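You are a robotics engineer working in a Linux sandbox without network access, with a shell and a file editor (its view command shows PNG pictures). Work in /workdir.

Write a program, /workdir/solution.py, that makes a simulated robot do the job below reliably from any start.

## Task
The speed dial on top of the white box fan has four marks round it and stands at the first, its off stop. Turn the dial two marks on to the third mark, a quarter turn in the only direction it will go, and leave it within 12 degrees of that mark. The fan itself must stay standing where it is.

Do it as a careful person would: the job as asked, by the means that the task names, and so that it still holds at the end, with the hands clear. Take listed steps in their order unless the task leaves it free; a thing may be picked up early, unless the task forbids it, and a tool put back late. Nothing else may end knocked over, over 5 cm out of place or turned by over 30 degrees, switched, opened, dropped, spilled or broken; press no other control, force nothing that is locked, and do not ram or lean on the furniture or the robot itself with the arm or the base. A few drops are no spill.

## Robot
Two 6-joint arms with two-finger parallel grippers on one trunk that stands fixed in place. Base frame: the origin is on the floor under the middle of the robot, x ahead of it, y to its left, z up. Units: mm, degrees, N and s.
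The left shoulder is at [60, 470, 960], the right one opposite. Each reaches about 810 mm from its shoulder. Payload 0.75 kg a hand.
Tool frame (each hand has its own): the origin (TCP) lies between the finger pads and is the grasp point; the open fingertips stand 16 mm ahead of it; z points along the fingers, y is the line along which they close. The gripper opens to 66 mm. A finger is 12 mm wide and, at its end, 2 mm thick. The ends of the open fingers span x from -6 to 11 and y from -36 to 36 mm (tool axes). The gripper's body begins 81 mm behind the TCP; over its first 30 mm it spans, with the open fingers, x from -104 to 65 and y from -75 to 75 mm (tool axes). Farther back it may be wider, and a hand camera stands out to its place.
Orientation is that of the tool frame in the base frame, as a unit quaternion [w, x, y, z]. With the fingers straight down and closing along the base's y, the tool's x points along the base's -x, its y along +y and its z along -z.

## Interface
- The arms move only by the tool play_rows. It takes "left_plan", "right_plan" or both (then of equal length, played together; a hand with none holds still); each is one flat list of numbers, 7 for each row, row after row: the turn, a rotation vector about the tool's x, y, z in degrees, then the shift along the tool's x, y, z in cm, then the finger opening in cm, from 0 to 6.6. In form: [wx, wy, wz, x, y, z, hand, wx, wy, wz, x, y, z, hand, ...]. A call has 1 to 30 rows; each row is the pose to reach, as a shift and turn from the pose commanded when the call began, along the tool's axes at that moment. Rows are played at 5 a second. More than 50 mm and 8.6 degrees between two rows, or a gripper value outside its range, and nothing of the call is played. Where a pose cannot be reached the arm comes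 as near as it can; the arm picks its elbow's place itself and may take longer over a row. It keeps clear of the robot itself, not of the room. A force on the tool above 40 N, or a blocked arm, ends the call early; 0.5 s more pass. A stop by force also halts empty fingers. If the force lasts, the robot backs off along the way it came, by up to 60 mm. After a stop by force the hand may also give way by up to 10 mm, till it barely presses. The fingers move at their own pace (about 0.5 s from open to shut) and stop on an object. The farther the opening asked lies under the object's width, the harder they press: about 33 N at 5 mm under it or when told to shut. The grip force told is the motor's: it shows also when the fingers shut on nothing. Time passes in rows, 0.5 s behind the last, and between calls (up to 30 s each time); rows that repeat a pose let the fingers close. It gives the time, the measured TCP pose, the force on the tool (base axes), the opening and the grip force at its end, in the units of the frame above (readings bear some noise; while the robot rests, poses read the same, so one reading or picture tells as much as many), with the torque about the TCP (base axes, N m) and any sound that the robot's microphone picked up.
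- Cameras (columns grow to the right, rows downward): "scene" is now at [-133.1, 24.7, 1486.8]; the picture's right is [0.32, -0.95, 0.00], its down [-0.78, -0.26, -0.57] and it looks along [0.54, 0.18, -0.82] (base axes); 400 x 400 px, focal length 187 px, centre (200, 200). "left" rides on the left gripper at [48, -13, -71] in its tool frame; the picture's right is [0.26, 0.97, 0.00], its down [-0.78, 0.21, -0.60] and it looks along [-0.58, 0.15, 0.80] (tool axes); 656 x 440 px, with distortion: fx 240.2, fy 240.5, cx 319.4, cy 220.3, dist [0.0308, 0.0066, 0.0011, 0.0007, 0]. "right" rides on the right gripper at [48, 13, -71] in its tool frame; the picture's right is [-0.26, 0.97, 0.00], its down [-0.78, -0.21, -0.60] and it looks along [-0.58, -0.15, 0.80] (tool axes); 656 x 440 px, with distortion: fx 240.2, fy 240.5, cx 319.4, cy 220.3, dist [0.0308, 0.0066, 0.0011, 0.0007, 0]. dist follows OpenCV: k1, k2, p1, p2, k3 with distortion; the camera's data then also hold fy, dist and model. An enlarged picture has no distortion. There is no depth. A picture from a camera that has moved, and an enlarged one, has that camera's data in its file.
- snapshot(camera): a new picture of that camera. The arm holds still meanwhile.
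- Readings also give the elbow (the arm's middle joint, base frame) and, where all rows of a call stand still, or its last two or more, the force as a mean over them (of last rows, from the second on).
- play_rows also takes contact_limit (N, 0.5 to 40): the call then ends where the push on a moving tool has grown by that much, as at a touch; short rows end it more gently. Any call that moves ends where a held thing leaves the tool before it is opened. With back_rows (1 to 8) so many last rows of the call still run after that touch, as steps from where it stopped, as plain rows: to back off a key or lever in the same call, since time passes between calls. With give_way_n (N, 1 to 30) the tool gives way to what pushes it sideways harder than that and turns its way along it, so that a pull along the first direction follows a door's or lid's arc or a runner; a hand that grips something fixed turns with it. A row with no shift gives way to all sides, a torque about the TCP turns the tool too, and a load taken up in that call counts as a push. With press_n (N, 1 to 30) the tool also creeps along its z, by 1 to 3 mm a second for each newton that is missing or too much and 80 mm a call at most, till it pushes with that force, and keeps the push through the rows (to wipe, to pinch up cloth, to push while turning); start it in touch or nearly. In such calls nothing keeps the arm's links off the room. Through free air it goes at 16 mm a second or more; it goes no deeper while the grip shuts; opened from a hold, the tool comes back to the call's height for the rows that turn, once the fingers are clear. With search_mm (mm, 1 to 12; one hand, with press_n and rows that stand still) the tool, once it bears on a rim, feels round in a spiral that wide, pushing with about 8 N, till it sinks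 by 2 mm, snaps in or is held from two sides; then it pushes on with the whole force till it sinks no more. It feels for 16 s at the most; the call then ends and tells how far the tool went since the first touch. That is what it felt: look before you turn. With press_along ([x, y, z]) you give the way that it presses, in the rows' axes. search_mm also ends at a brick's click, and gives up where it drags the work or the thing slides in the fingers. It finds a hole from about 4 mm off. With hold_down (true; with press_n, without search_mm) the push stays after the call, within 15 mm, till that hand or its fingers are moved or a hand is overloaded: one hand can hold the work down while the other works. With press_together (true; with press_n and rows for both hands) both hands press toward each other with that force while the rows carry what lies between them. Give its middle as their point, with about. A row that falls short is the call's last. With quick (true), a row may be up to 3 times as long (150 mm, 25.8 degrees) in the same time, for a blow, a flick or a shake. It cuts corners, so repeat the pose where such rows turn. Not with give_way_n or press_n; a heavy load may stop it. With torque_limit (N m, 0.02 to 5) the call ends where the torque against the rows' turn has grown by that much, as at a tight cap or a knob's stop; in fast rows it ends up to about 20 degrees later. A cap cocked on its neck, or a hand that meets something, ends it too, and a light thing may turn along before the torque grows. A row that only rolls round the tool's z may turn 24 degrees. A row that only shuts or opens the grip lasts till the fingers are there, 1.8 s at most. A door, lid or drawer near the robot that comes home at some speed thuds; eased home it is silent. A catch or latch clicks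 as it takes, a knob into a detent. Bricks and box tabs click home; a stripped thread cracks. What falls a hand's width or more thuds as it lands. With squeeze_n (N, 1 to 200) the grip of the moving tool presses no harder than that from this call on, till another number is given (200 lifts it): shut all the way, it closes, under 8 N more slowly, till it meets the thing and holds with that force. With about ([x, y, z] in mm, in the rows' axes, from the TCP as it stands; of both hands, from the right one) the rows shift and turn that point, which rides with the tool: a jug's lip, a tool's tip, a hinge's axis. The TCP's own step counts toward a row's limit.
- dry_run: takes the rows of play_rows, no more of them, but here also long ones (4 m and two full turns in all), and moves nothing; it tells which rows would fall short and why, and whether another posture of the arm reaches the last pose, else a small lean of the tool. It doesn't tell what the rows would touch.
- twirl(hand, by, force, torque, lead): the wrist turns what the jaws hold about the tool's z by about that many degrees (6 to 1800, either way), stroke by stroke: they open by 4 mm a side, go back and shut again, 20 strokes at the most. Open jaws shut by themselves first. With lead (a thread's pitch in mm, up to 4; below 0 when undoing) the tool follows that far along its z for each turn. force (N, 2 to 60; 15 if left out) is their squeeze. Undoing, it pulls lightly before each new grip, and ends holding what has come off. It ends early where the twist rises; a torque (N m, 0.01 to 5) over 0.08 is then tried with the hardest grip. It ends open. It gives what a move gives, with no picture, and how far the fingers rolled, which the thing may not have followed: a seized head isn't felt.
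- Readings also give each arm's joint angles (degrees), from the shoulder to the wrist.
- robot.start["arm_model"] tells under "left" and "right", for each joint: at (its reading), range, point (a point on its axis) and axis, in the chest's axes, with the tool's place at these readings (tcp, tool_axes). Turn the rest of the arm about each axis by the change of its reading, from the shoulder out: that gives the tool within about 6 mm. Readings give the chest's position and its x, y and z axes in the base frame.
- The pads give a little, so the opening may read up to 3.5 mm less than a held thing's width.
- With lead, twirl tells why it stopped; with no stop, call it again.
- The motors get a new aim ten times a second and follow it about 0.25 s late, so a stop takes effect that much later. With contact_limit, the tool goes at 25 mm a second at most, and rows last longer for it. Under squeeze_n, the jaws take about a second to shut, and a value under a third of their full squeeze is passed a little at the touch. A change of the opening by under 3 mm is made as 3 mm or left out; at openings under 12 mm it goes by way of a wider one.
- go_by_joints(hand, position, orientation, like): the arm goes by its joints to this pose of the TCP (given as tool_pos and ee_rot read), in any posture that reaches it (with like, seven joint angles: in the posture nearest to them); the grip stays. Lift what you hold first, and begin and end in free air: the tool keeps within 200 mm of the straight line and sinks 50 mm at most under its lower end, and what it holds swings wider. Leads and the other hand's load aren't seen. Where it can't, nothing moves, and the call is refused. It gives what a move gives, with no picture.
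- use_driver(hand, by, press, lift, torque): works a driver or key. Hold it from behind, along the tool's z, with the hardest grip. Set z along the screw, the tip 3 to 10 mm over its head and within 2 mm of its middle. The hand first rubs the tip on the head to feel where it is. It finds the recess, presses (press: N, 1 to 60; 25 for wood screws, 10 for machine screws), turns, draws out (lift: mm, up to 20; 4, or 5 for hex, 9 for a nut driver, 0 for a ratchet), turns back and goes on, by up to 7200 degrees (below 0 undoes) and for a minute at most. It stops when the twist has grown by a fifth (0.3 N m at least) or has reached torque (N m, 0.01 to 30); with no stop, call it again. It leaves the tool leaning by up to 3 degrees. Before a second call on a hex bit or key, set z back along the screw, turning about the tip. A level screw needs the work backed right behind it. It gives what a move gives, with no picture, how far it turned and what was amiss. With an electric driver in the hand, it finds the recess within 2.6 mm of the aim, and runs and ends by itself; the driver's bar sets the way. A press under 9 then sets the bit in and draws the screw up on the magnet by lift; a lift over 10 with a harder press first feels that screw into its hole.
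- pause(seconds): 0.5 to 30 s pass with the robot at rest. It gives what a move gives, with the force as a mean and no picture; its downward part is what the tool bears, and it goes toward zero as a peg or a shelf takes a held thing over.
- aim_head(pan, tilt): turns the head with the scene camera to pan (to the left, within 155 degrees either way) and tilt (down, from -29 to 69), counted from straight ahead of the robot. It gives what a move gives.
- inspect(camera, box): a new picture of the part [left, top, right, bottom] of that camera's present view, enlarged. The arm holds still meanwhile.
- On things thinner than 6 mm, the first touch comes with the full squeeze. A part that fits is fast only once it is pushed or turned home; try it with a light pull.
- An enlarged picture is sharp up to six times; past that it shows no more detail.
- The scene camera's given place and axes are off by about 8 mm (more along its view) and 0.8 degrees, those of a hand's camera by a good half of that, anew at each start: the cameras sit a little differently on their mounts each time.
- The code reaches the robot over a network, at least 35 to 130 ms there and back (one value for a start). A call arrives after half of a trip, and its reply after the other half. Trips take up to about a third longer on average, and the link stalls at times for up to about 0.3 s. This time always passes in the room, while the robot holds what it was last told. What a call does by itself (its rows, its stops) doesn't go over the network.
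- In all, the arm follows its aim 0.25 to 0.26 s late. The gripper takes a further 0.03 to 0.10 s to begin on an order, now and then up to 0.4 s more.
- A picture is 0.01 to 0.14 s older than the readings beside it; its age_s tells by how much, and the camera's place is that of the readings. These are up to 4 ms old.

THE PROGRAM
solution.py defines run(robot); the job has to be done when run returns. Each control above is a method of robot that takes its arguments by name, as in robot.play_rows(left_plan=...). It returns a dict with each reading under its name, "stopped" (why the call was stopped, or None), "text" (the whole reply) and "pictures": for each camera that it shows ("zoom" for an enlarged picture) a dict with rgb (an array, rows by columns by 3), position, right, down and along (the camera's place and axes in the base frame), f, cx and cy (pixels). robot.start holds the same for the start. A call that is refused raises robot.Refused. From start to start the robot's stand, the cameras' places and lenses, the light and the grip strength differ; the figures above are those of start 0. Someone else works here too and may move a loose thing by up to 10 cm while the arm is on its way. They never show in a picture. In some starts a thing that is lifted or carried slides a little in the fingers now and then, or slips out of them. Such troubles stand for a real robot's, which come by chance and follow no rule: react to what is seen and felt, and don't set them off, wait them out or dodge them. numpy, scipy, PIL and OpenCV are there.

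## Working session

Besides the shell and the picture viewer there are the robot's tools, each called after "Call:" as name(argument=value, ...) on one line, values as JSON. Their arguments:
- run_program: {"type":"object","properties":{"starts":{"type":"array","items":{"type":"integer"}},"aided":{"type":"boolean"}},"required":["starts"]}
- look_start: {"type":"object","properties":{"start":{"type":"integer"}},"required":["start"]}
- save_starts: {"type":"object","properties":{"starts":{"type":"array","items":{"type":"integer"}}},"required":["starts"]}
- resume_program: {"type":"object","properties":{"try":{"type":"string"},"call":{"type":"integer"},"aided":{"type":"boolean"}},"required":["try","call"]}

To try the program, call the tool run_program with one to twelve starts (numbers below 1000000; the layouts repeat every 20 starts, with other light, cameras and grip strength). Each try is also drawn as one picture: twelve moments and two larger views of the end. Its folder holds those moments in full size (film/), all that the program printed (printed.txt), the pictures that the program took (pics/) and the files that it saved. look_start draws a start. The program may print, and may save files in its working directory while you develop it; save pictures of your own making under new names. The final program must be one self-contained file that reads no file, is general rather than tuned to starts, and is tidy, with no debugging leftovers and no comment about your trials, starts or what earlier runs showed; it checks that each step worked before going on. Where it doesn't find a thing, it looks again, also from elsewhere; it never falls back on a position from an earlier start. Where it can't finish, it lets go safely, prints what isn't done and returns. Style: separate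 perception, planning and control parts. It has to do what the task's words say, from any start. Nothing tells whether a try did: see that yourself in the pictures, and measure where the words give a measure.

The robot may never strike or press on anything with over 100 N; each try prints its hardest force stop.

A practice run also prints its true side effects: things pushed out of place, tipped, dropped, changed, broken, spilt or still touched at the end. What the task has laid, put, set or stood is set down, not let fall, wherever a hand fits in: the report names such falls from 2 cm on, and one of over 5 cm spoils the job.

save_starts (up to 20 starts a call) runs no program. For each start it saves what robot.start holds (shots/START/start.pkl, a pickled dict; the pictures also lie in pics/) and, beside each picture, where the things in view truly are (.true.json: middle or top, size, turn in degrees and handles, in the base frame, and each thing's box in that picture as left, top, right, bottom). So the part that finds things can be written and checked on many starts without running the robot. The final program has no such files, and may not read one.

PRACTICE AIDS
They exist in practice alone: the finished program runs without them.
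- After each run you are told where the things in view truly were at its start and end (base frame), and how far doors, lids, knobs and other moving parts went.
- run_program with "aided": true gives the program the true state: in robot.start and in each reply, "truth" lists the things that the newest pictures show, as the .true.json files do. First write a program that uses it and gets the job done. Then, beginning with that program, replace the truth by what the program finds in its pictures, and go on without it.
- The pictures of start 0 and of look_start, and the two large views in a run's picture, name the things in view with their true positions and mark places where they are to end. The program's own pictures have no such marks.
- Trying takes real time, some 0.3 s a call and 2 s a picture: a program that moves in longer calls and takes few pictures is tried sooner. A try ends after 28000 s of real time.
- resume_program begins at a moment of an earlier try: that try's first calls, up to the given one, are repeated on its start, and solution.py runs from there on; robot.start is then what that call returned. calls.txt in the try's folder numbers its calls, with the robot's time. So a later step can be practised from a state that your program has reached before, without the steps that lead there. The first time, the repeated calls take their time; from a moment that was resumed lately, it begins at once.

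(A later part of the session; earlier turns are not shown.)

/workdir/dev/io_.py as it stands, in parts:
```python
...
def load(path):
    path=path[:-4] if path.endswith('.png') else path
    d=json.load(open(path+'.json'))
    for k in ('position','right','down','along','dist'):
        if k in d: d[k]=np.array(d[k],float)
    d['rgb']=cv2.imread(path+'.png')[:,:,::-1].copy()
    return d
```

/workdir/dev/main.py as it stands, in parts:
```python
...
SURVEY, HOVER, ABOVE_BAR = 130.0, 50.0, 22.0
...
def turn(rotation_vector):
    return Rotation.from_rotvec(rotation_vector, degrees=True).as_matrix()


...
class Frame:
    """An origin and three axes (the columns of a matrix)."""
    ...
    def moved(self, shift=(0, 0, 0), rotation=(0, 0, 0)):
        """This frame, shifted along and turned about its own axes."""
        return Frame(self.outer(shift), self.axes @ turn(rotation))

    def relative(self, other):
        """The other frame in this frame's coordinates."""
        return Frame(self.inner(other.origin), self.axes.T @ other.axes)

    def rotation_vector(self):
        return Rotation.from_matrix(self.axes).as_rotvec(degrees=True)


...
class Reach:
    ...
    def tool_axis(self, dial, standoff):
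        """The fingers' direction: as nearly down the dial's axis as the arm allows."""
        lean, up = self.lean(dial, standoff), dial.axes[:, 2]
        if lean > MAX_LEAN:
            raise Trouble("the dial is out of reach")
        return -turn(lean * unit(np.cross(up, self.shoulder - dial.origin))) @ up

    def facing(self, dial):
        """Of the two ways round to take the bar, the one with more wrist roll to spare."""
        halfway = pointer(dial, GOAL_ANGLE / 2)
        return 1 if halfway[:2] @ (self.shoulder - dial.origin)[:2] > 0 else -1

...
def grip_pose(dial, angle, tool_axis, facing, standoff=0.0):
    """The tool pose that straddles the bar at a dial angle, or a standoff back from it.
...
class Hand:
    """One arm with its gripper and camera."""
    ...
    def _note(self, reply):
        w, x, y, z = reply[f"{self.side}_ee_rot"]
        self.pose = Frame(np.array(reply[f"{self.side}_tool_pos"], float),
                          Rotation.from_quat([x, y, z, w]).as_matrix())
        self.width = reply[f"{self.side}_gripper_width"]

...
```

Call:
run_program(starts=[13,14,15,16,17,18,19,22,25], aided=true)

```text
start 13: the program ran to its end; ended at 82 s after 54 calls; force stops 1, the hardest at 40 N; side effects: none; picture: runs/006_start13/film.png
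truly, at the start (base frame, mm): fan speed dial middle [515.0, 16.0, 848.0], turned to 0.0 degrees (shut 0.0, open 135.0)
truly, at the end (base frame, mm): fan speed dial middle [515.0, 16.0, 848.0], turned to 86.3 degrees (shut 0.0, open 135.0)
truly, parts that move: fan speed dial turns from 0 (shut) to 135 (open) degrees: 0 at the start, 0 to 89.6 on the way, 86.3 at the end; fan rotor turns from 0 (shut) to 360 (open) degrees: 0 at the start, 0 to 209039 on the way, 209039 at the end
The dial stands at 2 degrees; turning it with the left hand.
align 22.0 [-1.  -1.7  0.7] [515.1  18.5 836.9] [2.100e+00 1.000e-01 1.407e+02]
align 0.0 [-1.2 -0.   0.1] [515.7  18.9 836.7] [2.100e+00 1.000e-01 1.407e+02]
grip 13.9
remaining 87.520536906833 13.9
The dial stands at 52 degrees; turning it with the left hand.
Backing off: the left arm fell short of its goal.
The dial stands at 52 degrees; turning it with the left hand.
align 22.0 [1.2 2.8 9. ] [515.   18.1 837.1] [  1.5   0.6 140.7]
align 22.0 [-1.2  0.3  1.5] [515.2  18.4 837.2] [  1.4   0.7 140.7]
align 0.0 [-1.6 -0.1 -1.5] [515.8  18.5 837.4] [  1.4   0.7 140.7]
grip 12.9
remaining 39.21303136841821 12.9
remaining 0.14298186576464547 10.9
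Done: the dial stands at 86 degrees, at the third mark.

start 14: the program ran to its end; ended at 39 s after 24 calls; force stops 0; side effects: none; picture: runs/006_start14/film.png
truly, at the start (base frame, mm): fan speed dial middle [565.0, 66.0, 848.0], turned to 0.0 degrees (shut 0.0, open 135.0)
truly, at the end (base frame, mm): fan speed dial middle [565.0, 66.0, 848.0], turned to 90.1 degrees (shut 0.0, open 135.0)
truly, parts that move: fan speed dial turns from 0 (shut) to 135 (open) degrees: 0 at the start, 0 to 90.2 on the way, 90.1 at the end; fan rotor turns from 0 (shut) to 360 (open) degrees: 0 at the start, 0 to 42310.3 on the way, 42310.3 at the end
The dial stands at 1 degrees; turning it with the left hand.
align 22.0 [ 1.  -0.1  0.7] [566.4  63.1 838.5] [ -0.4  -3.2 141. ]
align 0.0 [1.7 0.5 0.5] [565.7  62.4 838.3] [ -0.4  -3.2 140.9]
grip 14.1
remaining 89.0658742826138 14.1
remaining 0.4341156463930539 10.7
Done: the dial stands at 90 degrees, at the third mark.

start 15: the program ran to its end; ended at 82 s after 69 calls; force stops 0; side effects: none; picture: runs/006_start15/film.png
truly, at the start (base frame, mm): fan speed dial middle [515.0, 116.0, 848.0], turned to 0.0 degrees (shut 0.0, open 135.0)
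truly, at the end (base frame, mm): fan speed dial middle [515.0, 116.0, 848.0], turned to 89.7 degrees (shut 0.0, open 135.0)
truly, parts that move: fan speed dial turns from 0 (shut) to 135 (open) degrees: 0 at the start, 0 to 89.7 on the way, 89.7 at the end; fan rotor turns from 0 (shut) to 360 (open) degrees: 0 at the start, 0 to 43473.2 on the way, 43473.2 at the end
The dial stands at 0 degrees; turning it with the left hand.
align 22.0 [-0.2 -1.1 -6. ] [516.8 114.  836.8] [ -1.8  -4.7 140.1]
align 22.0 [-0.1 -0.9 -4.2] [516.7 113.9 836.9] [ -1.9  -4.6 140.1]
align 22.0 [ 0.8 -0.6 -2.5] [517.1 114.1 837.1] [ -2.   -4.7 140.1]
align 0.0 [ 0.4  3.8 13. ] [516.7 113.7 837. ] [ -2.   -4.7 140. ]
align 0.0 [0.6 1.1 2.4] [516.2 113.5 836.8] [ -1.9  -4.6 140. ]
align 0.0 [ 0.6 -1.3 -2.8] [515.8 113.4 837.1] [ -1.9  -4.6 140. ]
align 0.0 [ 0.4 -0.8 -3. ] [515.8 113.3 837.2] [ -2.1  -4.7 140. ]
align 0.0 [ 0.1 -0.7 -2.9] [516.1 113.3 837.2] [ -2.1  -4.7 140. ]
align 0.0 [0.1 1.  2.5] [515.9 113.6 836.8] [ -1.9  -4.6 140. ]
Backing off: the fingers do not line up with the dial.
The dial stands at 0 degrees; turning it with the left hand.
align 22.0 [-0.8  1.   4.8] [517.  114.3 836.9] [ -1.9  -4.8 140.2]
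align 22.0 [ 0.3  0.6 -0.1] [517.  114.3 836.9] [ -2.   -4.8 140.1]
align 0.0 [ 2.   0.1 -0.7] [515.9 113.3 836.7] [ -1.9  -4.6 140. ]
align 0.0 [ 2.  -0.1 -1. ] [515.9 113.3 836.6] [ -1.6  -4.5 140. ]
align 0.0 [ 0.7 -0.5 -3. ] [515.9 113.2 836.5] [ -1.6  -4.5 140. ]
align 0.0 [ 0.6 -0.5 -3. ] [515.8 113.1 836.6] [ -1.6  -4.5 140. ]
align 0.0 [-1.1 -1.7 -2.8] [515.8 113.4 836.6] [ -1.6  -4.5 140. ]
align 0.0 [-1.4 -0.5 -0.3] [516.  113.4 836.7] [ -1.6  -4.7 140.1]
grip 11.2
remaining 90.02517281343926 11.2
remaining 0.3603890140492671 10.8
Done: the dial stands at 90 degrees, at the third mark.

start 16: the program ran to its end; ended at 38 s after 26 calls; force stops 0; side effects: none; picture: runs/006_start16/film.png
truly, at the start (base frame, mm): fan speed dial middle [515.0, 16.0, 848.0], turned to 0.0 degrees (shut 0.0, open 135.0)
truly, at the end (base frame, mm): fan speed dial middle [515.0, 16.0, 848.0], turned to 89.6 degrees (shut 0.0, open 135.0)
truly, parts that move: fan speed dial turns from 0 (shut) to 135 (open) degrees: 0 at the start, 0 to 89.6 on the way, 89.6 at the end; fan rotor turns from 0 (shut) to 360 (open) degrees: 0 at the start, 0 to 40563.5 on the way, 40563.5 at the end
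The dial stands at 1 degrees; turning it with the left hand.
align 22.0 [-0.3  1.5  5.3] [515.9  15.8 837.5] [ -0.2  -4.  138.3]
align 22.0 [-0.7  0.8  0.2] [515.9  15.6 837.5] [ -0.2  -3.9 138.3]
align 0.0 [-0.1 -1.  -0.3] [515.3  15.3 837.3] [  0.3  -3.6 138.4]
grip 14.2
remaining 88.73140296910954 14.2
remaining 0.07651150861214547 10.9
Done: the dial stands at 90 degrees, at the third mark.

start 17: the program ran to its end; ended at 37 s after 24 calls; force stops 0; side effects: none; picture: runs/006_start17/film.png
truly, at the start (base frame, mm): 
truly, at the end (base frame, mm): fan speed dial middle [565.0, 66.0, 848.0], turned to 89.4 degrees (shut 0.0, open 135.0)
truly, parts that move: fan speed dial turns from 0 (shut) to 135 (open) degrees: 0 at the start, 0 to 90.2 on the way, 89.4 at the end; fan rotor turns from 0 (shut) to 360 (open) degrees: 0 at the start, 0 to 40552.9 on the way, 40552.9 at the end
The dial stands at 1 degrees; turning it with the left hand.
align 22.0 [ 0.  -1.8 -1. ] [565.4  60.6 838.8] [-7.000e-01  1.000e-01  1.429e+02]
align 0.0 [-0.5  0.7 -0.6] [564.6  60.9 838.4] [-7.000e-01  1.000e-01  1.429e+02]
grip 14.3
remaining 88.8642006956794 14.3
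remaining -0.10588028821363202 10.8
Done: the dial stands at 90 degrees, at the third mark.

start 18: the program ran to its end; ended at 37 s after 24 calls; force stops 0; side effects: none; picture: runs/006_start18/film.png
truly, at the start (base frame, mm): fan speed dial middle [515.0, 16.0, 848.0], turned to 0.0 degrees (shut 0.0, open 135.0)
truly, at the end (base frame, mm): fan speed dial middle [515.0, 16.0, 848.0], turned to 89.8 degrees (shut 0.0, open 135.0)
truly, parts that move: fan speed dial turns from 0 (shut) to 135 (open) degrees: 0 at the start, 0 to 89.9 on the way, 89.8 at the end; fan rotor turns from 0 (shut) to 360 (open) degrees: 0 at the start, 0 to 44487.9 on the way, 44487.9 at the end
The dial stands at 1 degrees; turning it with the left hand.
align 22.0 [ 0.4 -0.8 -0.4] [514.9  20.4 836.8] [ 3.400e+00 -1.000e-01  1.399e+02]
align 0.0 [ 0.3 -0.1 -0.1] [516.   20.4 836.8] [ 3.400e+00 -1.000e-01  1.399e+02]
grip 14.4
remaining 88.56174337590667 14.4
remaining 0.021769905566018245 10.8
Done: the dial stands at 90 degrees, at the third mark.

start 19: the program ran to its end; ended at 43 s after 28 calls; force stops 0; side effects: none; picture: runs/006_start19/film.png
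truly, at the start (base frame, mm): fan speed dial middle [565.0, 66.0, 848.0], turned to 0.0 degrees (shut 0.0, open 135.0)
truly, at the end (base frame, mm): fan speed dial middle [565.0, 66.0, 848.0], turned to 89.5 degrees (shut 0.0, open 135.0)
truly, parts that move: fan speed dial turns from 0 (shut) to 135 (open) degrees: 0 at the start, 0 to 89.5 on the way, 89.5 at the end; fan rotor turns from 0 (shut) to 360 (open) degrees: 0 at the start, 0 to 62091.3 on the way, 62091.3 at the end
The dial stands at 0 degrees; turning it with the left hand.
align 22.0 [ 0.6 -0.2  5.4] [566.3  69.7 836. ] [  3.1  -1.3 140.7]
align 22.0 [0.4 0.5 0.2] [566.5  69.6 836.2] [  3.   -1.3 140.8]
align 0.0 [ 0.1 -1.3  0.4] [567.   69.3 836.3] [  3.2  -1.2 140.8]
grip 14.4
remaining 90.15096406119908 14.4
remaining 0.46834584133207063 10.8
Done: the dial stands at 90 degrees, at the third mark.

start 22: the program ran to its end; ended at 86 s after 67 calls; force stops 1, the hardest at 40 N; side effects: none; picture: runs/006_start22/film.png
truly, at the start (base frame, mm): fan speed dial middle [565.0, 67.0, 848.0], turned to 0.0 degrees (shut 0.0, open 135.0)
truly, at the end (base frame, mm): fan speed dial middle [554.0, 74.0, 848.0], turned to 89.9 degrees (shut 0.0, open 135.0)
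truly, parts that move: fan speed dial turns from 0 (shut) to 135 (open) degrees: 0 at the start, 0 to 89.9 on the way, 89.9 at the end; fan rotor turns from 0 (shut) to 360 (open) degrees: 0 at the start, 0 to 95568.6 on the way, 95568.6 at the end
The dial stands at 0 degrees; turning it with the left hand.
align 22.0 [-1.6 -0.8  3.3] [564.7  73.6 836. ] [  4.4  -0.9 139.2]
align 22.0 [-0.1 -2.  -0.1] [564.6  73.4 835.9] [  4.5  -1.  139.2]
align 0.0 [ 1.4 -1.6 -2. ] [565.8  73.1 836.2] [  4.5  -0.9 139.3]
align 0.0 [ 0.3  2.9 -0.7] [565.8  73.6 836.2] [  4.9  -0.8 139.4]
align 0.0 [ 0.4  0.3 -3.4] [565.8  73.5 835.8] [  4.9  -0.8 139.3]
align 0.0 [ 0.4 -0.8 -3.2] [565.8  73.3 836. ] [  4.9  -0.8 139.3]
align 0.0 [ 0.  -1.4 -2.8] [565.6  73.4 836.1] [  4.9  -0.8 139.3]
align 0.0 [-0.3 -2.8 -2.4] [566.   73.5 835.9] [  4.9  -0.8 139.4]
Backing off: the fingers do not line up with the dial.
The dial stands at 7 degrees; turning it with the left hand.
align 22.0 [0.2 1.  4.4] [553.5  81.  836.4] [  4.4  -1.  139.3]
align 22.0 [ 0.5 -1.5 -3.7] [554.   80.8 836.8] [  4.4  -0.9 139.3]
align 22.0 [ 0.7 -0.5 -0.7] [553.9  80.8 836.5] [  4.4  -0.9 139.3]
align 0.0 [-0.5 -1.5  3.9] [554.6  80.8 836.7] [  4.3  -0.9 139.4]
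align 0.0 [-1.7 -1.1 -1.5] [555.2  80.6 836.5] [  4.9  -0.5 139.5]
grip 14.0
remaining 83.64933578412773 14.0
remaining 0.5837219267306337 10.8
Done: the dial stands at 90 degrees, at the third mark.

start 25: the program ran to its end; ended at 37 s after 24 calls; force stops 0; side effects: none; picture: runs/006_start25/film.png
truly, at the start (base frame, mm): fan speed dial middle [565.0, 67.0, 848.0], turned to 0.0 degrees (shut 0.0, open 135.0)
truly, at the end (base frame, mm): fan speed dial middle [565.0, 66.0, 848.0], turned to 89.3 degrees (shut 0.0, open 135.0)
truly, parts that move: fan speed dial turns from 0 (shut) to 135 (open) degrees: 0 at the start, 0 to 89.3 on the way, 89.3 at the end; fan rotor turns from 0 (shut) to 360 (open) degrees: 0 at the start, 0 to 41178.9 on the way, 41178.9 at the end
The dial stands at 0 degrees; turning it with the left hand.
align 22.0 [-0.1 -0.4  0.3] [564.5  70.5 837.3] [  3.8   2.2 141.4]
align 0.0 [-1.8 -1.2  0.1] [565.6  71.2 837.3] [  3.8   2.2 141.5]
grip 14.5
remaining 90.05041459771974 14.5
remaining 0.9799472073043887 10.8
Done: the dial stands at 90 degrees, at the third mark.
```

```bash
cd /workdir; sed -n 5,75p runs/006_start22/log.txt | cut -c1-420 | sed 's/, (.box fan.*//' 
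```

```text
10.0 l 15 [17.4, -9.1, -48.9, -194.9, -209.5, 105.2, 66.0] {} P [523.6, 91.7, 996.2] F [-19.1, 17.3, -6.3] Tz 0.01 w 65.9 J [39.3, 39.1, 0.0, 45.1, -0.3, 77.0, 88.6] []
    snapshot [('fan speed', [565.0, 67.0, 848.0], 0.0)]
11.9 l 6 [-1.7, -0.1, 0.1, -12.4, 4.5, 88.5, 66.0] {} P [550.6, 85.3, 910.9] F [-20.8, 15.1, -2.6] Tz 0.04 w 65.9 J [38.1, 48.9, 0.0, 43.1, -0.1, 71.0, 87.5] []
    inspect [('fan speed', [565.0, 67.0, 848.0], 0.0)
13.4 l 3 [0.3, 0.4, -0.2, 0.5, -0.3, -3.4, 66.0] {} P [550.8, 85.2, 911.1] F [-15.3, 12.3, -1.4] Tz 0.04 w 65.9 J [38.1, 48.9, 0.0, 43.0, -0.1, 70.9, 87.5] []
    inspect [('fan speed', [565.0, 67.0, 848.0], 0.0)
15.2 l 3 [0.0, 0.0, 0.0, 0.0, 0.0, 0.0, 24.0] {} P [551.5, 84.2, 912.9] F [-1.1, 0.2, 2.3] Tz -0.02 w 23.5 J [38.1, 49.0, 0.0, 42.7, 0.0, 71.0, 87.5] []
17.4 l 8 [-0.1, 0.4, -0.2, 0.6, 1.3, 26.5, 24.0] {} P [555.5, 79.6, 890.6] F [-13.2, 9.8, 2.3] Tz 0.03 w 23.5 J [38.1, 51.5, 0.0, 42.1, 0.6, 69.1, 87.5] []
    inspect [('fan speed', [565.0, 67.0, 848.0], 0.0)
18.7 l 3 [-0.0, -0.3, 0.1, -1.6, -0.8, 3.3, 24.0] {} P [556.5, 80.9, 887.1] F [-20.1, 14.0, 0.7] Tz 0.01 w 23.5 J [37.9, 51.9, 0.0, 41.9, 0.7, 69.1, 87.3] []
    inspect [('fan speed', [565.0, 67.0, 848.0], 0.0)
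20.9 l 7 [0.2, -0.3, 0.1, -0.2, -2.1, 21.9, 24.0] {} P [564.4, 76.8, 864.7] F [-21.5, 16.6, 0.2] Tz 0.03 w 23.5 J [37.9, 55.8, 0.0, 38.8, 0.2, 68.2, 87.2] []
    inspect [('fan speed', [565.0, 67.0, 848.0], 0.0)
22.2 l 3 [0.1, 0.1, -0.2, 1.4, -1.6, -2.0, 24.0] {} P [566.7, 73.7, 867.3] F [-1.9, 2.5, 3.4] Tz -0.02 w 23.5 J [38.0, 56.4, 0.0, 37.2, 0.2, 68.6, 87.4] []
    inspect [('fan speed', [565.0, 67.0, 848.0], 0.0)
23.6 l 3 [-0.5, 0.2, -0.3, 0.3, 2.9, -0.7, 24.0] {} P [565.6, 74.7, 863.7] F [12.2, -9.3, 2.9] Tz -0.03 w 23.2 J [38.0, 56.3, 0.0, 37.9, 0.1, 68.3, 88.0] []
    inspect [('fan speed', [565.0, 67.0, 848.0], -0.0)
24.9 l 3 [-0.1, 0.2, 0.4, 0.4, 0.3, -3.4, 24.0] {} P [564.5, 75.6, 863.7] F [24.0, -18.9, 3.8] Tz 0.08 w 22.7 J [37.8, 56.1, 0.0, 38.4, 0.6, 68.3, 87.7] []
    inspect [('fan speed', [565.0, 67.0, 848.0], 0.0)
26.2 l 3 [0.1, -0.2, 0.3, 0.4, -0.8, -3.2, 24.0] {} P [563.8, 75.6, 864.0] F [17.8, -13.7, 1.9] Tz -0.01 w 23.0 J [38.0, 56.0, 0.0, 38.5, 0.2, 68.5, 87.6] []
    inspect [('fan speed', [565.0, 67.0, 848.0], 0.1)
27.6 l 3 [0.3, 0.2, -0.1, 0.0, -1.4, -2.8, 24.0] {} P [562.3, 76.2, 863.7] F [27.0, -21.0, 2.2] Tz 0.04 w 23.0 J [38.0, 55.7, 0.0, 39.1, 0.2, 68.3, 87.4] []
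    inspect [('fan speed', [565.0, 67.0, 848.0], 0.1)
29.1 l 8 [0.0, 0.0, 0.0, 0.0, 0.0, -50.0, 24.0] {} P [559.4, 78.5, 865.7] F [-6.8, 5.7, -1.7] Tz -0.01 w 24.8 J [38.0, 54.6, 0.0, 40.8, 0.4, 68.0, 87.3] ['stops so far: 1, the hardest at 40 N', 'stopped in row 4 (left hand): the force on the tool passed its limit at 40 N (the readings are from after the stop); the commanded pose is now the measured one']
30.9 l 3 [0.0, 0.0, 0.0, 0.0, 0.0, 0.0, 66.0] {} P [559.6, 78.5, 865.2] F [12.8, -10.6, 2.7] Tz -0.02 w 65.3 J [38.0, 54.5, 0.0, 41.0, 0.3, 67.7, 87.3] ['stops so far: 1, the hardest at 40 N']
35.1 l 18 [-15.4, 7.7, 49.1, -21.5, 237.8, -316.2, 66.0] {} P [331.9, 297.7, 1098.7] F [7.8, -6.5, 0.7] Tz 0.06 w 65.3 J [32.2, -6.7, 0.0, 90.2, 0.3, 96.6, 32.1] ['stops so far: 1, the hardest at 40 N']
36.3 r 3 [0.1, -0.5, -0.1, 2.2, -1.4, -2.8, 66.0] {} P [330.8, -299.8, 1098.5] F [5.2, 3.6, 1.3] Tz -0.02 w 65.9 J [31.9, -7.0, 0.0, 90.7, 0.4, 96.6, 32.1] ['stops so far: 1, the hardest at 40 N']
37.5 l 3 [-0.2, -0.3, 0.0, 2.2, 2.3, -1.2, 66.0] {} P [330.3, 300.1, 1100.9] F [11.5, -8.2, 5.4] Tz 0.01 w 65.3 J [32.1, -7.2, 0.0, 90.4, 0.1, 96.9, 32.1] ['stops so far: 1, the hardest at 40 N']
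38.6 r 3 [0.2, -0.5, -0.2, 0.7, -0.2, -1.4, 66.0] {} P [331.1, -300.9, 1098.5] F [8.0, 3.6, 1.6] Tz 0.0 w 65.9 J [32.0, -7.1, 0.0, 90.7, 0.0, 96.6, 32.0] ['stops so far: 1, the hardest at 40 N']
    aim_head [('fan speed', [554.0, 74.0, 848.0], 6.2)]
    inspect [('fan speed', [554.0, 74.0, 848.0], 6.2)]
43.5 l 15 [14.0, -7.1, -49.2, -190.6, -206.6, 111.7, 66.0] {} P [517.7, 95.5, 996.5] F [-20.8, 18.9, -8.6] Tz -0.03 w 65.3 J [39.5, 40.5, 0.0, 41.9, -0.4, 81.9, 88.8] ['stops so far: 1, the hardest at 40 N']
    snapshot [('fan speed', [554.0, 74.0, 848.0], 6.2)]
45.5 l 6 [-3.0, 0.3, -0.1, -9.4, 4.4, 85.2, 66.0] {} P [539.6, 91.1, 916.6] F [-5.9, 4.4, 2.9] Tz 0.02 w 65.3 J [38.4, 49.7, 0.0, 39.7, -0.1, 77.9, 87.8] ['stops so far: 1, the hardest at 40 N']
    inspect [('fan speed', [554.0, 74.0, 848.0], 6.2)
47.0 l 3 [1.2, 0.3, -0.1, -0.9, -1.7, 2.0, 66.0] {} P [541.7, 89.7, 910.4] F [7.5, -6.9, 4.9] Tz 0.02 w 65.3 J [38.3, 49.6, 0.0, 41.2, 0.1, 75.7, 87.8] ['stops so far: 1, the hardest at 40 N']
    inspect [('fan speed', [554.0, 74.0, 848.0], 6.2)
48.6 l 3 [0.0, 0.0, 0.0, 0.0, 0.0, 0.0, 24.0] {} P [541.4, 89.4, 908.9] F [9.5, -8.0, 4.5] Tz 0.03 w 24.6 J [38.3, 49.6, 0.0, 41.5, 0.2, 75.4, 87.8] ['stops so far: 1, the hardest at 40 N']
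50.6 l 7 [0.5, 0.2, 6.7, -0.9, -1.9, 22.4, 24.0] {} P [548.5, 86.0, 892.8] F [-4.4, 2.9, 1.8] Tz 0.03 w 24.6 J [37.9, 51.4, 0.0, 41.4, 0.8, 72.7, 80.5] ['stops so far: 1, the hardest at 40 N']
    inspect [('fan speed', [554.0, 74.0, 848.0], 6.2)
51.9 l 3 [-0.7, -0.3, -0.1, 0.2, 1.0, 4.4, 24.0] {} P [548.9, 86.3, 884.4] F [-23.8, 18.6, -2.9] Tz 0.0 w 24.6 J [37.9, 52.8, 0.0, 40.2, 0.6, 73.4, 80.5] ['stops so far: 1, the hardest at 40 N']
    inspect [('fan speed', [554.0, 74.0, 848.0], 6.2)
53.2 l 3 [0.2, -0.2, -0.2, 0.5, -1.5, -3.7, 24.0] {} P [548.9, 86.5, 887.5] F [-22.1, 18.2, -4.4] Tz -0.01 w 24.6 J [38.0, 52.8, 0.0, 39.5, 0.3, 74.1, 81.1] ['stops so far: 1, the hardest at 40 N']
    inspect [('fan speed', [554.0, 74.0, 848.0], 6.2)
55.4 l 7 [0.3, 0.0, 0.3, 0.7, -0.6, 21.3, 24.0] {} P [551.5, 83.4, 870.5] F [-7.5, 7.1, 2.0] Tz 0.06 w 24.6 J [38.2, 54.2, 0.0, 40.1, -0.1, 71.8, 81.2] ['stops so far: 1, the hardest at 40 N']
    inspect [('fan speed', [554.0, 74.0, 848.0], 6.2)
56.7 l 3 [0.0, 0.4, -0.0, -0.5, -1.5, 3.9, 24.0] {} P [552.4, 81.5, 865.1] F [-21.2, 14.2, -0.3] Tz -0.02 w 24.6 J [38.2, 55.2, 0.0, 39.3, 0.4, 71.6, 80.7] ['stops so far: 1, the hardest at 40 N']
    inspect [('fan speed', [554.0, 74.0, 848.0], 6.2)
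58.2 l 3 [0.0, 0.0, 0.0, 0.0, 0.0, 0.0, 0.0] {'squeeze_n': 25.0} P [552.7, 81.3, 865.1] F [4.3, -2.9, 5.0] Tz 0.02 w 14.0 J [38.2, 55.1, 0.0, 39.4, 0.5, 71.4, 80.7] ['stops so far: 1, the hardest at 40 N']
62.6 l 19 [0.0, 0.0, 83.6, 0.0, 0.0, 0.0, 0.0] {'torque_limit': 1.0} P [553.0, 82.5, 864.9] F [-27.5, 21.6, 0.2] Tz 0.08 w 10.8 J [37.9, 55.7, 0.0, 38.3, 0.8, 72.6, -2.7] ['heard: click, click', 'stops so far: 1, the hardest at 40 N']
64.8 l 3 [0.0, 0.0, 0.0, 0.0, 0.0, 0.0, 24.0] {} P [552.7, 83.0, 864.4] F [13.8, -10.8, 2.2] Tz 0.0 w 24.0 J [37.9, 55.6, 0.0, 38.6, 0.7, 72.5, -2.7] ['stops so far: 1, the hardest at 40 N']
67.0 l 8 [0.0, 0.0, 0.0, 0.0, 0.0, -50.0, 24.0] {} P [544.5, 89.3, 891.4] F [24.1, -18.7, -1.4] Tz 0.06 w 24.0 J [37.9, 52.2, 0.0, 39.8, 0.7, 75.7, -3.0] ['stops so far: 1, the hardest at 40 N']
68.8 l 3 [0.0, 0.0, 0.0, 0.0, 0.0, 0.0, 66.0] {} P [544.4, 89.5, 890.5] F [13.8, -10.1, 3.8] Tz -0.04 w 65.9 J [37.9, 52.2, 0.0, 40.0, 0.7, 75.6, -3.0] ['stops so far: 1, the hardest at 40 N']
70.0 l 3 [-0.3, -1.7, -0.9, -5.6, 0.3, -24.0, 66.0] {} P [544.6, 89.9, 913.0] F [-1.9, 1.4, -8.5] Tz -0.07 w 65.9 J [38.0, 51.0, 0.0, 38.0, 0.4, 77.9, -2.5] ['stops so far: 1, the hardest at 40 N']
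    inspect [('fan speed', [554.0, 74.0, 848.0], 89.8)
72.3 l 8 [-0.2, -0.8, 25.7, 1.0, -1.1, 7.3, 66.0] {} P [544.0, 89.6, 907.3] F [26.7, -20.7, 1.7] Tz 0.02 w 65.9 J [38.1, 49.2, 0.0, 42.7, 0.3, 73.6, -27.7] ['stops so far: 1, the hardest at 40 N']
    inspect [('fan speed', [554.0, 74.0, 848.0], 89.8)
75.7 l 13 [0.2, 0.5, -51.5, -0.7, 0.3, -7.8, 66.0] {} P [541.6, 90.2, 914.8] F [-3.2, 2.2, -8.1] Tz -0.06 w 65.9 J [38.1, 49.2, 0.0, 41.1, 0.6, 76.0, 23.2] ['stops so far: 1, the hardest at 40 N']
    inspect [('fan speed', [554.0, 74.0, 848.0], 89.8)
80.0 l 18 [-0.2, -0.2, 76.5, -0.8, 0.3, 10.0, 66.0] {} P [545.2, 88.5, 915.3] F [20.1, -15.9, 3.8] Tz 0.02 w 65.9 J [38.1, 49.1, 0.0, 41.6, 0.3, 74.4, -52.6] ['stops so far: 1, the hardest at 40 N']
    inspect [('fan speed', [554.0, 74.0, 848.0], 89.8)
85.0 l 21 [1.9, 16.6, -90.1, 173.6, -172.8, -256.4, 66.0] {} P [330.6, 300.9, 1102.0] F [11.1, -7.0, 4.2] Tz -0.02 w 65.9 J [31.7, -7.8, 0.0, 90.8, 0.5, 96.2, 31.0] ['stops so far: 1, the hardest at 40 N']
86.2 r 3 [-0.2, -0.2, -0.1, 1.0, 0.9, -1.4, 66.0] {} P [328.2, -300.9, 1101.4] F [-1.0, -1.8, -4.5] Tz 0.06 w 65.9 J [32.3, -7.6, 0.0, 90.8, -0.1, 96.9, 32.0] ['stops so far: 1, the hardest at 40 N']
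```

```bash
cd /workdir; sed -n 5,42p runs/006_start13/log.txt | cut -c1-520 | sed 's/, (.box fan.*//'
```

```text
10.5 l 15 [17.2, -6.7, -49.7, -155.7, -251.4, 117.1, 66.0] {} P [484.9, 49.8, 983.8] F [-21.8, 21.4, -9.0] Tz -0.04 w 66.0 J [44.8, 39.5, 0.0, 46.6, -0.3, 75.9, 94.7] []
    snapshot [('fan speed', [515.0, 16.0, 848.0], 0.0)]
12.4 l 5 [-1.2, 0.3, -0.4, 1.2, -1.1, 72.3, 66.0] {} P [500.3, 33.9, 916.3] F [-21.2, 21.5, -3.1] Tz -0.04 w 66.0 J [44.7, 48.2, 0.0, 43.2, 0.0, 72.2, 95.2] []
    inspect [('fan speed', [515.0, 16.0, 848.0], 0.0)
14.1 l 3 [0.7, 0.9, -0.1, 0.6, -2.6, 2.6, 66.0] {} P [500.8, 29.4, 914.4] F [-22.2, 20.5, -3.3] Tz 0.02 w 66.0 J [44.7, 48.7, 0.0, 42.7, 1.0, 71.5, 94.6] []
    inspect [('fan speed', [515.0, 16.0, 848.0], 0.0)
15.8 l 3 [0.0, 0.0, 0.0, 0.0, 0.0, 0.0, 24.0] {} P [503.5, 28.4, 915.3] F [5.0, -5.6, 4.3] Tz 0.0 w 24.4 J [44.5, 48.9, 0.0, 42.3, 1.1, 71.1, 94.6] []
18.1 l 8 [-0.4, -0.3, 1.7, -1.6, 2.9, 27.6, 24.0] {} P [506.6, 26.3, 888.0] F [-22.3, 22.0, -1.8] Tz 0.05 w 24.4 J [44.5, 51.7, 0.0, 42.3, 1.0, 69.2, 93.1] []
    inspect [('fan speed', [515.0, 16.0, 848.0], 0.0)
20.6 l 7 [0.3, -0.1, 0.2, -1.1, -1.8, 22.7, 24.0] {} P [513.0, 20.5, 866.8] F [-23.3, 21.8, -1.3] Tz 0.02 w 24.4 J [44.5, 55.7, 0.0, 38.5, 1.0, 69.1, 92.9] []
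    inspect [('fan speed', [515.0, 16.0, 848.0], 0.0)
22.3 l 3 [0.0, 0.0, 0.0, 0.0, 0.0, 0.0, 0.0] {'squeeze_n': 25.0} P [513.2, 20.6, 866.8] F [-17.4, 17.1, 2.7] Tz 0.05 w 13.9 J [44.5, 55.7, 0.0, 38.5, 0.9, 69.1, 93.0] []
25.2 l 20 [0.0, 0.0, 87.5, 0.0, 0.0, 0.0, 0.0] {'torque_limit': 1.0} P [512.3, 21.4, 867.8] F [-11.1, 10.4, -3.4] Tz -0.02 w 12.9 J [44.5, 55.5, 0.0, 38.6, 0.9, 69.3, 41.8] ['heard: click', 'stops so far: 1, the hardest at 40 N', 'stopped in row 12 (left hand): the force on the tool passed its limit at 40 N (the readings are from after the stop); the commanded pose is now the measured one']
26.9 l 3 [0.0, 0.0, 0.0, 0.0, 0.0, 0.0, 24.0] {} P [511.5, 20.6, 867.9] F [-11.9, 11.5, -2.5] Tz 0.07 w 23.8 J [44.6, 55.5, 0.0, 38.6, 1.0, 69.4, 42.1] ['stops so far: 1, the hardest at 40 N']
29.2 l 8 [0.0, 0.0, 0.0, 0.0, 0.0, -50.0, 24.0] {} P [501.7, 30.3, 901.0] F [25.2, -25.2, 0.9] Tz 0.02 w 23.8 J [44.6, 50.8, 0.0, 41.2, 1.0, 72.6, 42.8] ['stops so far: 1, the hardest at 40 N']
30.6 l 3 [0.0, 0.0, 0.0, 0.0, 0.0, 0.0, 66.0] {} P [501.1, 30.8, 901.1] F [10.3, -10.7, -3.4] Tz 0.05 w 66.0 J [44.6, 50.7, 0.0, 41.2, 1.0, 72.9, 42.8] ['stops so far: 1, the hardest at 40 N']
31.9 l 3 [1.2, -1.6, -0.4, -5.0, -1.2, -12.9, 66.0] {} P [503.2, 31.1, 914.7] F [23.7, -24.0, 2.5] Tz -0.02 w 66.0 J [44.4, 48.9, 0.0, 42.3, 1.0, 71.7, 42.8] ['stops so far: 1, the hardest at 40 N']
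    inspect [('fan speed', [515.0, 16.0, 848.0], 52.1)
34.0 l 3 [0.0, 0.0, 0.0, 0.0, 0.0, 0.0, 24.0] {} P [503.2, 32.0, 914.2] F [26.0, -24.4, 1.4] Tz 0.01 w 24.4 J [44.4, 48.4, 0.0, 43.4, 0.8, 70.9, 43.2] ['stops so far: 1, the hardest at 40 N']
36.3 l 8 [0.0, 0.1, -1.3, 0.4, -1.1, 27.3, 24.0] {} P [509.1, 26.6, 911.3] F [-19.8, 19.7, -1.9] Tz -0.05 w 24.4 J [44.4, 49.4, 0.0, 42.5, 0.9, 69.2, 44.1] ['stops so far: 1, the hardest at 40 N']
38.5 l 8 [0.0, 0.0, 0.0, 0.0, 0.0, -50.0, 24.0] {} P [499.2, 35.7, 937.0] F [23.9, -23.6, 2.2] Tz -0.02 w 24.4 J [44.4, 46.0, 0.0, 43.7, 0.9, 72.7, 44.1] ['stops so far: 1, the hardest at 40 N']
40.0 l 3 [0.0, 0.0, 0.0, 0.0, 0.0, 0.0, 66.0] {} P [498.9, 36.8, 937.3] F [16.5, -18.0, -0.6] Tz 0.04 w 66.0 J [44.3, 45.8, 0.0, 43.9, 0.9, 72.8, 44.2] ['stops so far: 1, the hardest at 40 N']
44.0 l 17 [-12.9, 11.9, 0.0, 126.1, 216.4, -247.9, 66.0] {} P [328.6, 300.5, 1107.0] F [10.7, -8.6, 6.6] Tz 0.05 w 66.0 J [31.9, -8.4, 0.0, 90.5, 0.7, 96.3, 31.9] ['stops so far: 1, the hardest at 40 N']
45.3 r 3 [-0.1, -0.5, -0.2, 2.8, -2.3, -3.5, 66.0] {} P [329.8, -300.4, 1097.0] F [4.6, 2.6, -1.0] Tz -0.01 w 66.0 J [32.0, -6.8, 0.0, 90.7, 0.2, 97.0, 32.3] ['stops so far: 1, the hardest at 40 N']
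46.5 l 3 [-1.4, 1.0, 0.0, -1.3, -0.5, 6.9, 66.0] {} P [328.1, 302.7, 1106.4] F [2.5, -0.3, 3.9] Tz 0.01 w 66.0 J [31.9, -8.5, 0.0, 90.7, 0.2, 96.7, 31.9] ['stops so far: 1, the hardest at 40 N']
47.8 r 3 [-0.3, -0.9, -0.3, -0.1, 0.2, -3.1, 66.0] {} P [330.4, -300.6, 1098.3] F [7.1, 2.9, 0.2] Tz -0.01 w 66.0 J [32.2, -7.1, 0.0, 90.7, -0.1, 96.7, 32.1] ['stops so far: 1, the hardest at 40 N']
    aim_head [('fan speed', [515.0, 16.0, 848.0], 51.8)]
    inspect [('fan speed', [515.0, 16.0, 848.0], 51.8)]
53.1 l 16 [16.0, -5.7, -49.6, -155.7, -255.6, 133.4, 66.0] {} P [483.7, 50.8, 971.0] F [-20.9, 21.0, -7.8] Tz -0.04 w 66.0 J [44.7, 40.2, 0.0, 47.6, -0.1, 75.5, 94.9] ['stops so far: 1, the hardest at 40 N']
    snapshot [('fan speed', [515.0, 16.0, 848.0], 51.7)]
55.0 l 5 [0.4, 1.0, -0.3, 3.1, -8.8, 62.1, 66.0] {} P [501.9, 29.5, 913.3] F [-21.9, 23.5, -3.8] Tz -0.03 w 66.0 J [44.7, 49.4, 0.0, 41.7, 0.6, 72.2, 94.9] ['stops so far: 1, the hardest at 40 N']
    inspect [('fan speed', [515.0, 16.0, 848.0], 51.7)
56.7 l 3 [0.5, 0.1, -0.1, -1.5, 0.6, -1.1, 66.0] {} P [502.5, 28.6, 910.1] F [12.8, -12.7, 5.2] Tz 0.02 w 66.0 J [44.6, 49.4, 0.0, 42.3, 1.0, 71.2, 94.7] ['stops so far: 1, the hardest at 40 N']
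    inspect [('fan speed', [515.0, 16.0, 848.0], 51.6)
58.4 l 3 [0.0, 0.0, 0.0, 0.0, 0.0, 0.0, 24.0] {} P [502.7, 29.5, 906.1] F [15.1, -14.4, 3.9] Tz 0.03 w 24.4 J [44.6, 49.4, 0.0, 43.1, 0.8, 70.5, 94.7] ['stops so far: 1, the hardest at 40 N']
61.5 l 12 [0.3, -0.2, 50.0, -0.6, -1.5, 19.3, 24.0] {} P [507.9, 24.9, 897.6] F [0.7, -0.7, 3.6] Tz 0.0 w 24.4 J [44.6, 50.8, 0.0, 42.2, 0.8, 69.0, 45.2] ['stops so far: 1, the hardest at 40 N']
    inspect [('fan speed', [515.0, 16.0, 848.0], 51.5)
63.1 l 4 [-0.5, 0.4, 0.5, 1.2, 2.8, 9.0, 24.0] {} P [507.3, 25.6, 889.3] F [-14.1, 13.5, 0.7] Tz 0.04 w 24.4 J [44.6, 51.6, 0.0, 42.2, 0.7, 69.0, 44.7] ['stops so far: 1, the hardest at 40 N']
```

View /workdir/runs/006_start22/film.png

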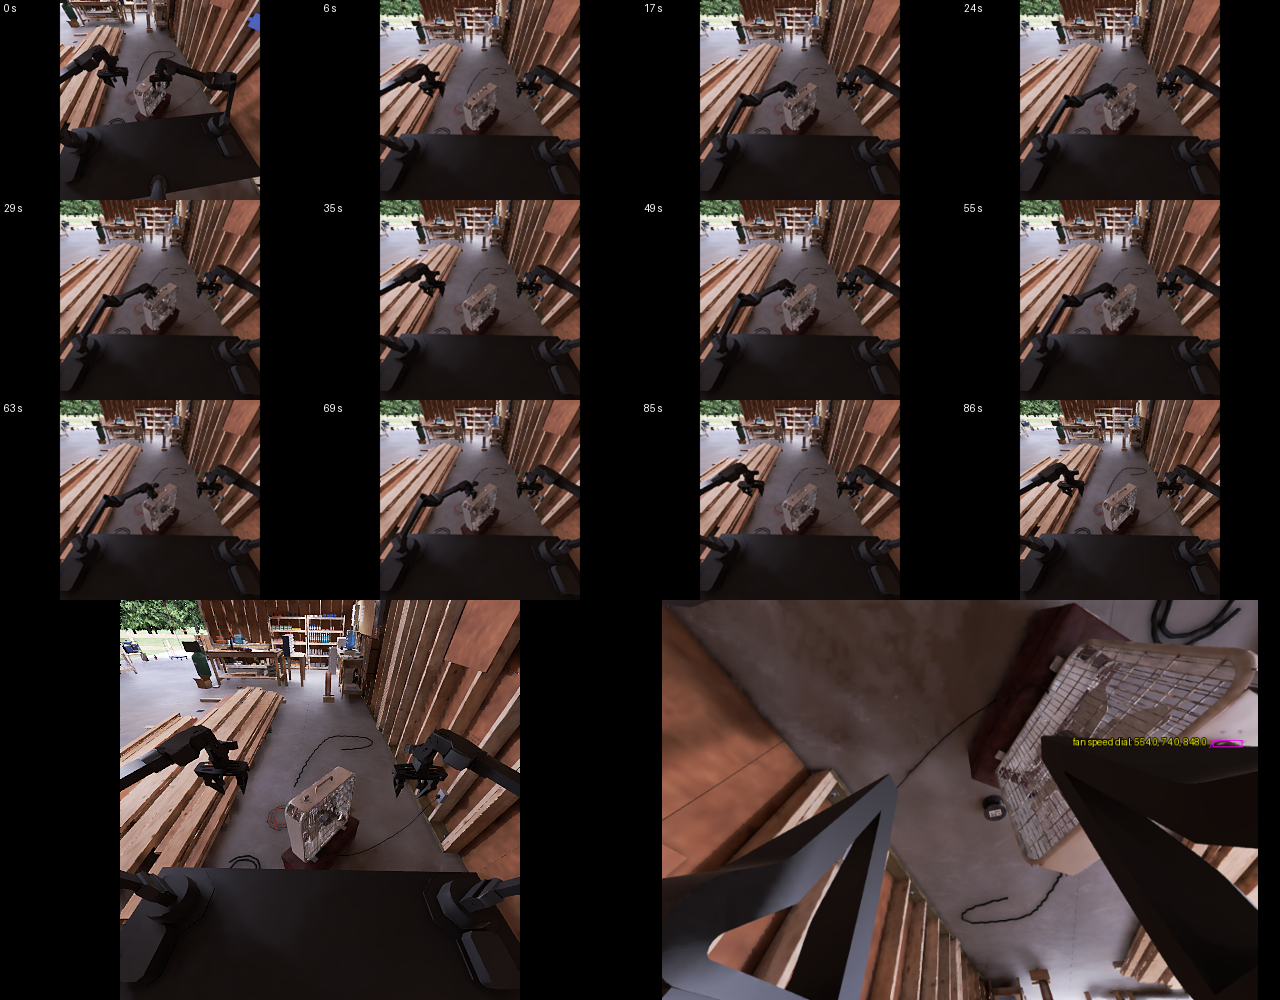

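```bash
cd /workdir; cat > dev/exp1.py <<'E'


def run(robot):
    import pickle
    rec = []
    hand = Hand(robot, "left")
    t = [x for x in robot.start["truth"] if "dial" in x["name"]][0]
    dial = Frame(np.array(t["centre"]) - [0, 0, 11], turn([0, 0, 140]))
    cmd = [hand.pose]
    def play(rows, tag):
        rows = np.array(rows, float)
        out = robot.play_rows(left_plan=[v for r in rows for v in [*r[:3], *(r[3:6] / 10), 2.4]])
        cmd[0] = cmd[0].moved(rows[-1, 3:6], rows[-1, :3])
        note(out, tag)
    def note(out, tag):
        hand._note(out)
        rec.append(dict(tag=tag, t=out["t"], cmd=(cmd[0].origin, cmd[0].axes), pose=(hand.pose.origin, hand.pose.axes), J=out["left_joint angles"], F=out["left_force"], stopped=out["stopped"]))
    def go(goal, n, tag):
        way = cmd[0].relative(goal)
        sh = (1 - np.cos(np.linspace(0, np.pi, n + 1)[1:])) / 2
        play([[*s * way.rotation_vector(), *s * way.origin] for s in [*sh, 1, 1]], tag)
    def rest(n):
        for _ in range(n):
            note(robot.pause(seconds=1.0), "pause")
    axis = hand.reach.tool_axis(dial, HOVER)
    pose = lambda s: grip_pose(dial, 0, axis, hand.reach.facing(dial), s)
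    go(pose(150), 18, "150")
    rest(3)
    go(pose(80), 8, "80")
    rest(6)
    print(robot.dry_run(left_plan=[0, 0, 0, 0, 0, 0, 2.4])["text"])
    for s in (75, 70, 65, 60, 65, 70, 75, 80, 85, 90, 95, 100, 95, 90, 85, 80, 75, 70, 65, 60):
        go(pose(s), 1, str(s))
    rest(3)
    for y in (3, 6, 9, 12, 9, 6, 3, 0, -3, -6, -9, -12, -9, -6, -3, 0):
        go(pose(60).moved([0, y, 0]), 1, "y%d" % y)
    rest(3)
    for x in (3, 6, 9, 6, 3, 0, -3, -6, -3, 0):
        go(pose(60).moved([x, 0, 0]), 1, "x%d" % x)
    for k in range(3):
        go(pose(110), 6, "110")
        rest(1)
        go(pose(60), 10, "60")
        rest(2)
    pickle.dump(dict(rec=rec, start={k: v for k, v in robot.start.items() if k != "pictures"}), open("exp.pkl", "wb"))
E
cat dev/main.py dev/exp1.py > solution.py; python -c "import solution"; python - <<'E'
import pickle,pprint
s=pickle.load(open('/workdir/shots/13/start.pkl','rb'))
pprint.pprint(s['arm_model']['left'],width=200)
E
```

```text
{'at': [51.6, 15.53, 0.0, 76.85, 0.01, 88.41, 51.53],
 'axis': [[0.0, 0.0, -1.0], [0.7837, 0.6211, 0.0], [0.0, 0.0, 0.0], [0.7837, 0.6211, 0.0], [-0.6206, 0.783, 0.0415], [0.7837, 0.6211, -0.0002], [0.0087, -0.0106, 0.9999]],
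 'point': [[60.0, 470.0, -48.0], [60.0, 470.0, 0.0], [60.0, 470.0, 0.0], [145.5, 362.1, 273.1], [269.6, 205.5, 264.8], [331.7, 127.2, 260.6], [330.8, 128.3, 155.9]],
 'range': [[-175.0, 175.0], [-104.0, 70.0], [0.0, 0.0], [2.0, 178.0], [-175.0, 175.0], [-105.0, 126.0], [-175.0, 175.0]],
 'slides': [False, False, False, False, False, False, False],
 'tcp': [330.0, 129.3, 60.9],
 'tool_axes': [[-1.0, 0.0004, 0.0079], [0.0005, 0.9999, 0.0106], [-0.0079, 0.0106, -0.9999]]}
```

Call:
run_program(starts=[13,15,22], aided=true)

```text
start 13: the program ran to its end; ended at 121 s after 79 calls; force stops 0; side effects: none; picture: runs/007_start13/film.png
truly, at the start (base frame, mm): fan speed dial middle [515.0, 16.0, 848.0], turned to 0.0 degrees (shut 0.0, open 135.0)
truly, at the end (base frame, mm): fan speed dial middle [515.0, 16.0, 848.0], turned to 0.0 degrees (shut 0.0, open 135.0); fan rotor middle [638.0, -70.0, 574.0], turned to 0.0 degrees (shut 0.0, open 360.0); box fan middle [630.0, -80.0, 588.0], turned 140.0 degrees
truly, parts that move: fan speed dial turns from 0 (shut) to 135 (open) degrees: 0 at the start, 0 to 0 on the way, 0 at the end; fan rotor turns from 0 (shut) to 360 (open) degrees: 0 at the start, 0 to 0 on the way, 0 at the end
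every row is in reach

start 15: the program ran to its end; ended at 119 s after 79 calls; force stops 0; side effects: none; picture: runs/007_start15/film.png
truly, at the start (base frame, mm): fan speed dial middle [515.0, 116.0, 848.0], turned to 0.0 degrees (shut 0.0, open 135.0)
truly, at the end (base frame, mm): fan speed dial middle [515.0, 116.0, 848.0], turned to 0.0 degrees (shut 0.0, open 135.0); fan rotor middle [638.0, 30.0, 574.0], turned to 0.0 degrees (shut 0.0, open 360.0); box fan middle [630.0, 20.0, 588.0], turned 140.0 degrees
truly, parts that move: fan speed dial turns from 0 (shut) to 135 (open) degrees: 0 at the start, 0 to 0 on the way, 0 at the end; fan rotor turns from 0 (shut) to 360 (open) degrees: 0 at the start, 0 to 0 on the way, 0 at the end
every row is in reach

start 22: the program ran to its end; ended at 115 s after 79 calls; force stops 0; side effects: none; picture: runs/007_start22/film.png
truly, at the start (base frame, mm): fan speed dial middle [565.0, 67.0, 848.0], turned to 0.0 degrees (shut 0.0, open 135.0)
truly, at the end (base frame, mm): fan speed dial middle [565.0, 67.0, 848.0], turned to 0.0 degrees (shut 0.0, open 135.0); fan rotor middle [688.0, -20.0, 574.0], turned to 0.0 degrees (shut 0.0, open 360.0); box fan middle [680.0, -30.0, 588.0], turned 140.0 degrees
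truly, parts that move: fan speed dial turns from 0 (shut) to 135 (open) degrees: 0 at the start, 0 to 0 on the way, 0 at the end; fan rotor turns from 0 (shut) to 360 (open) degrees: 0 at the start, 0 to 0 on the way, 0 at the end
every row is in reach
```

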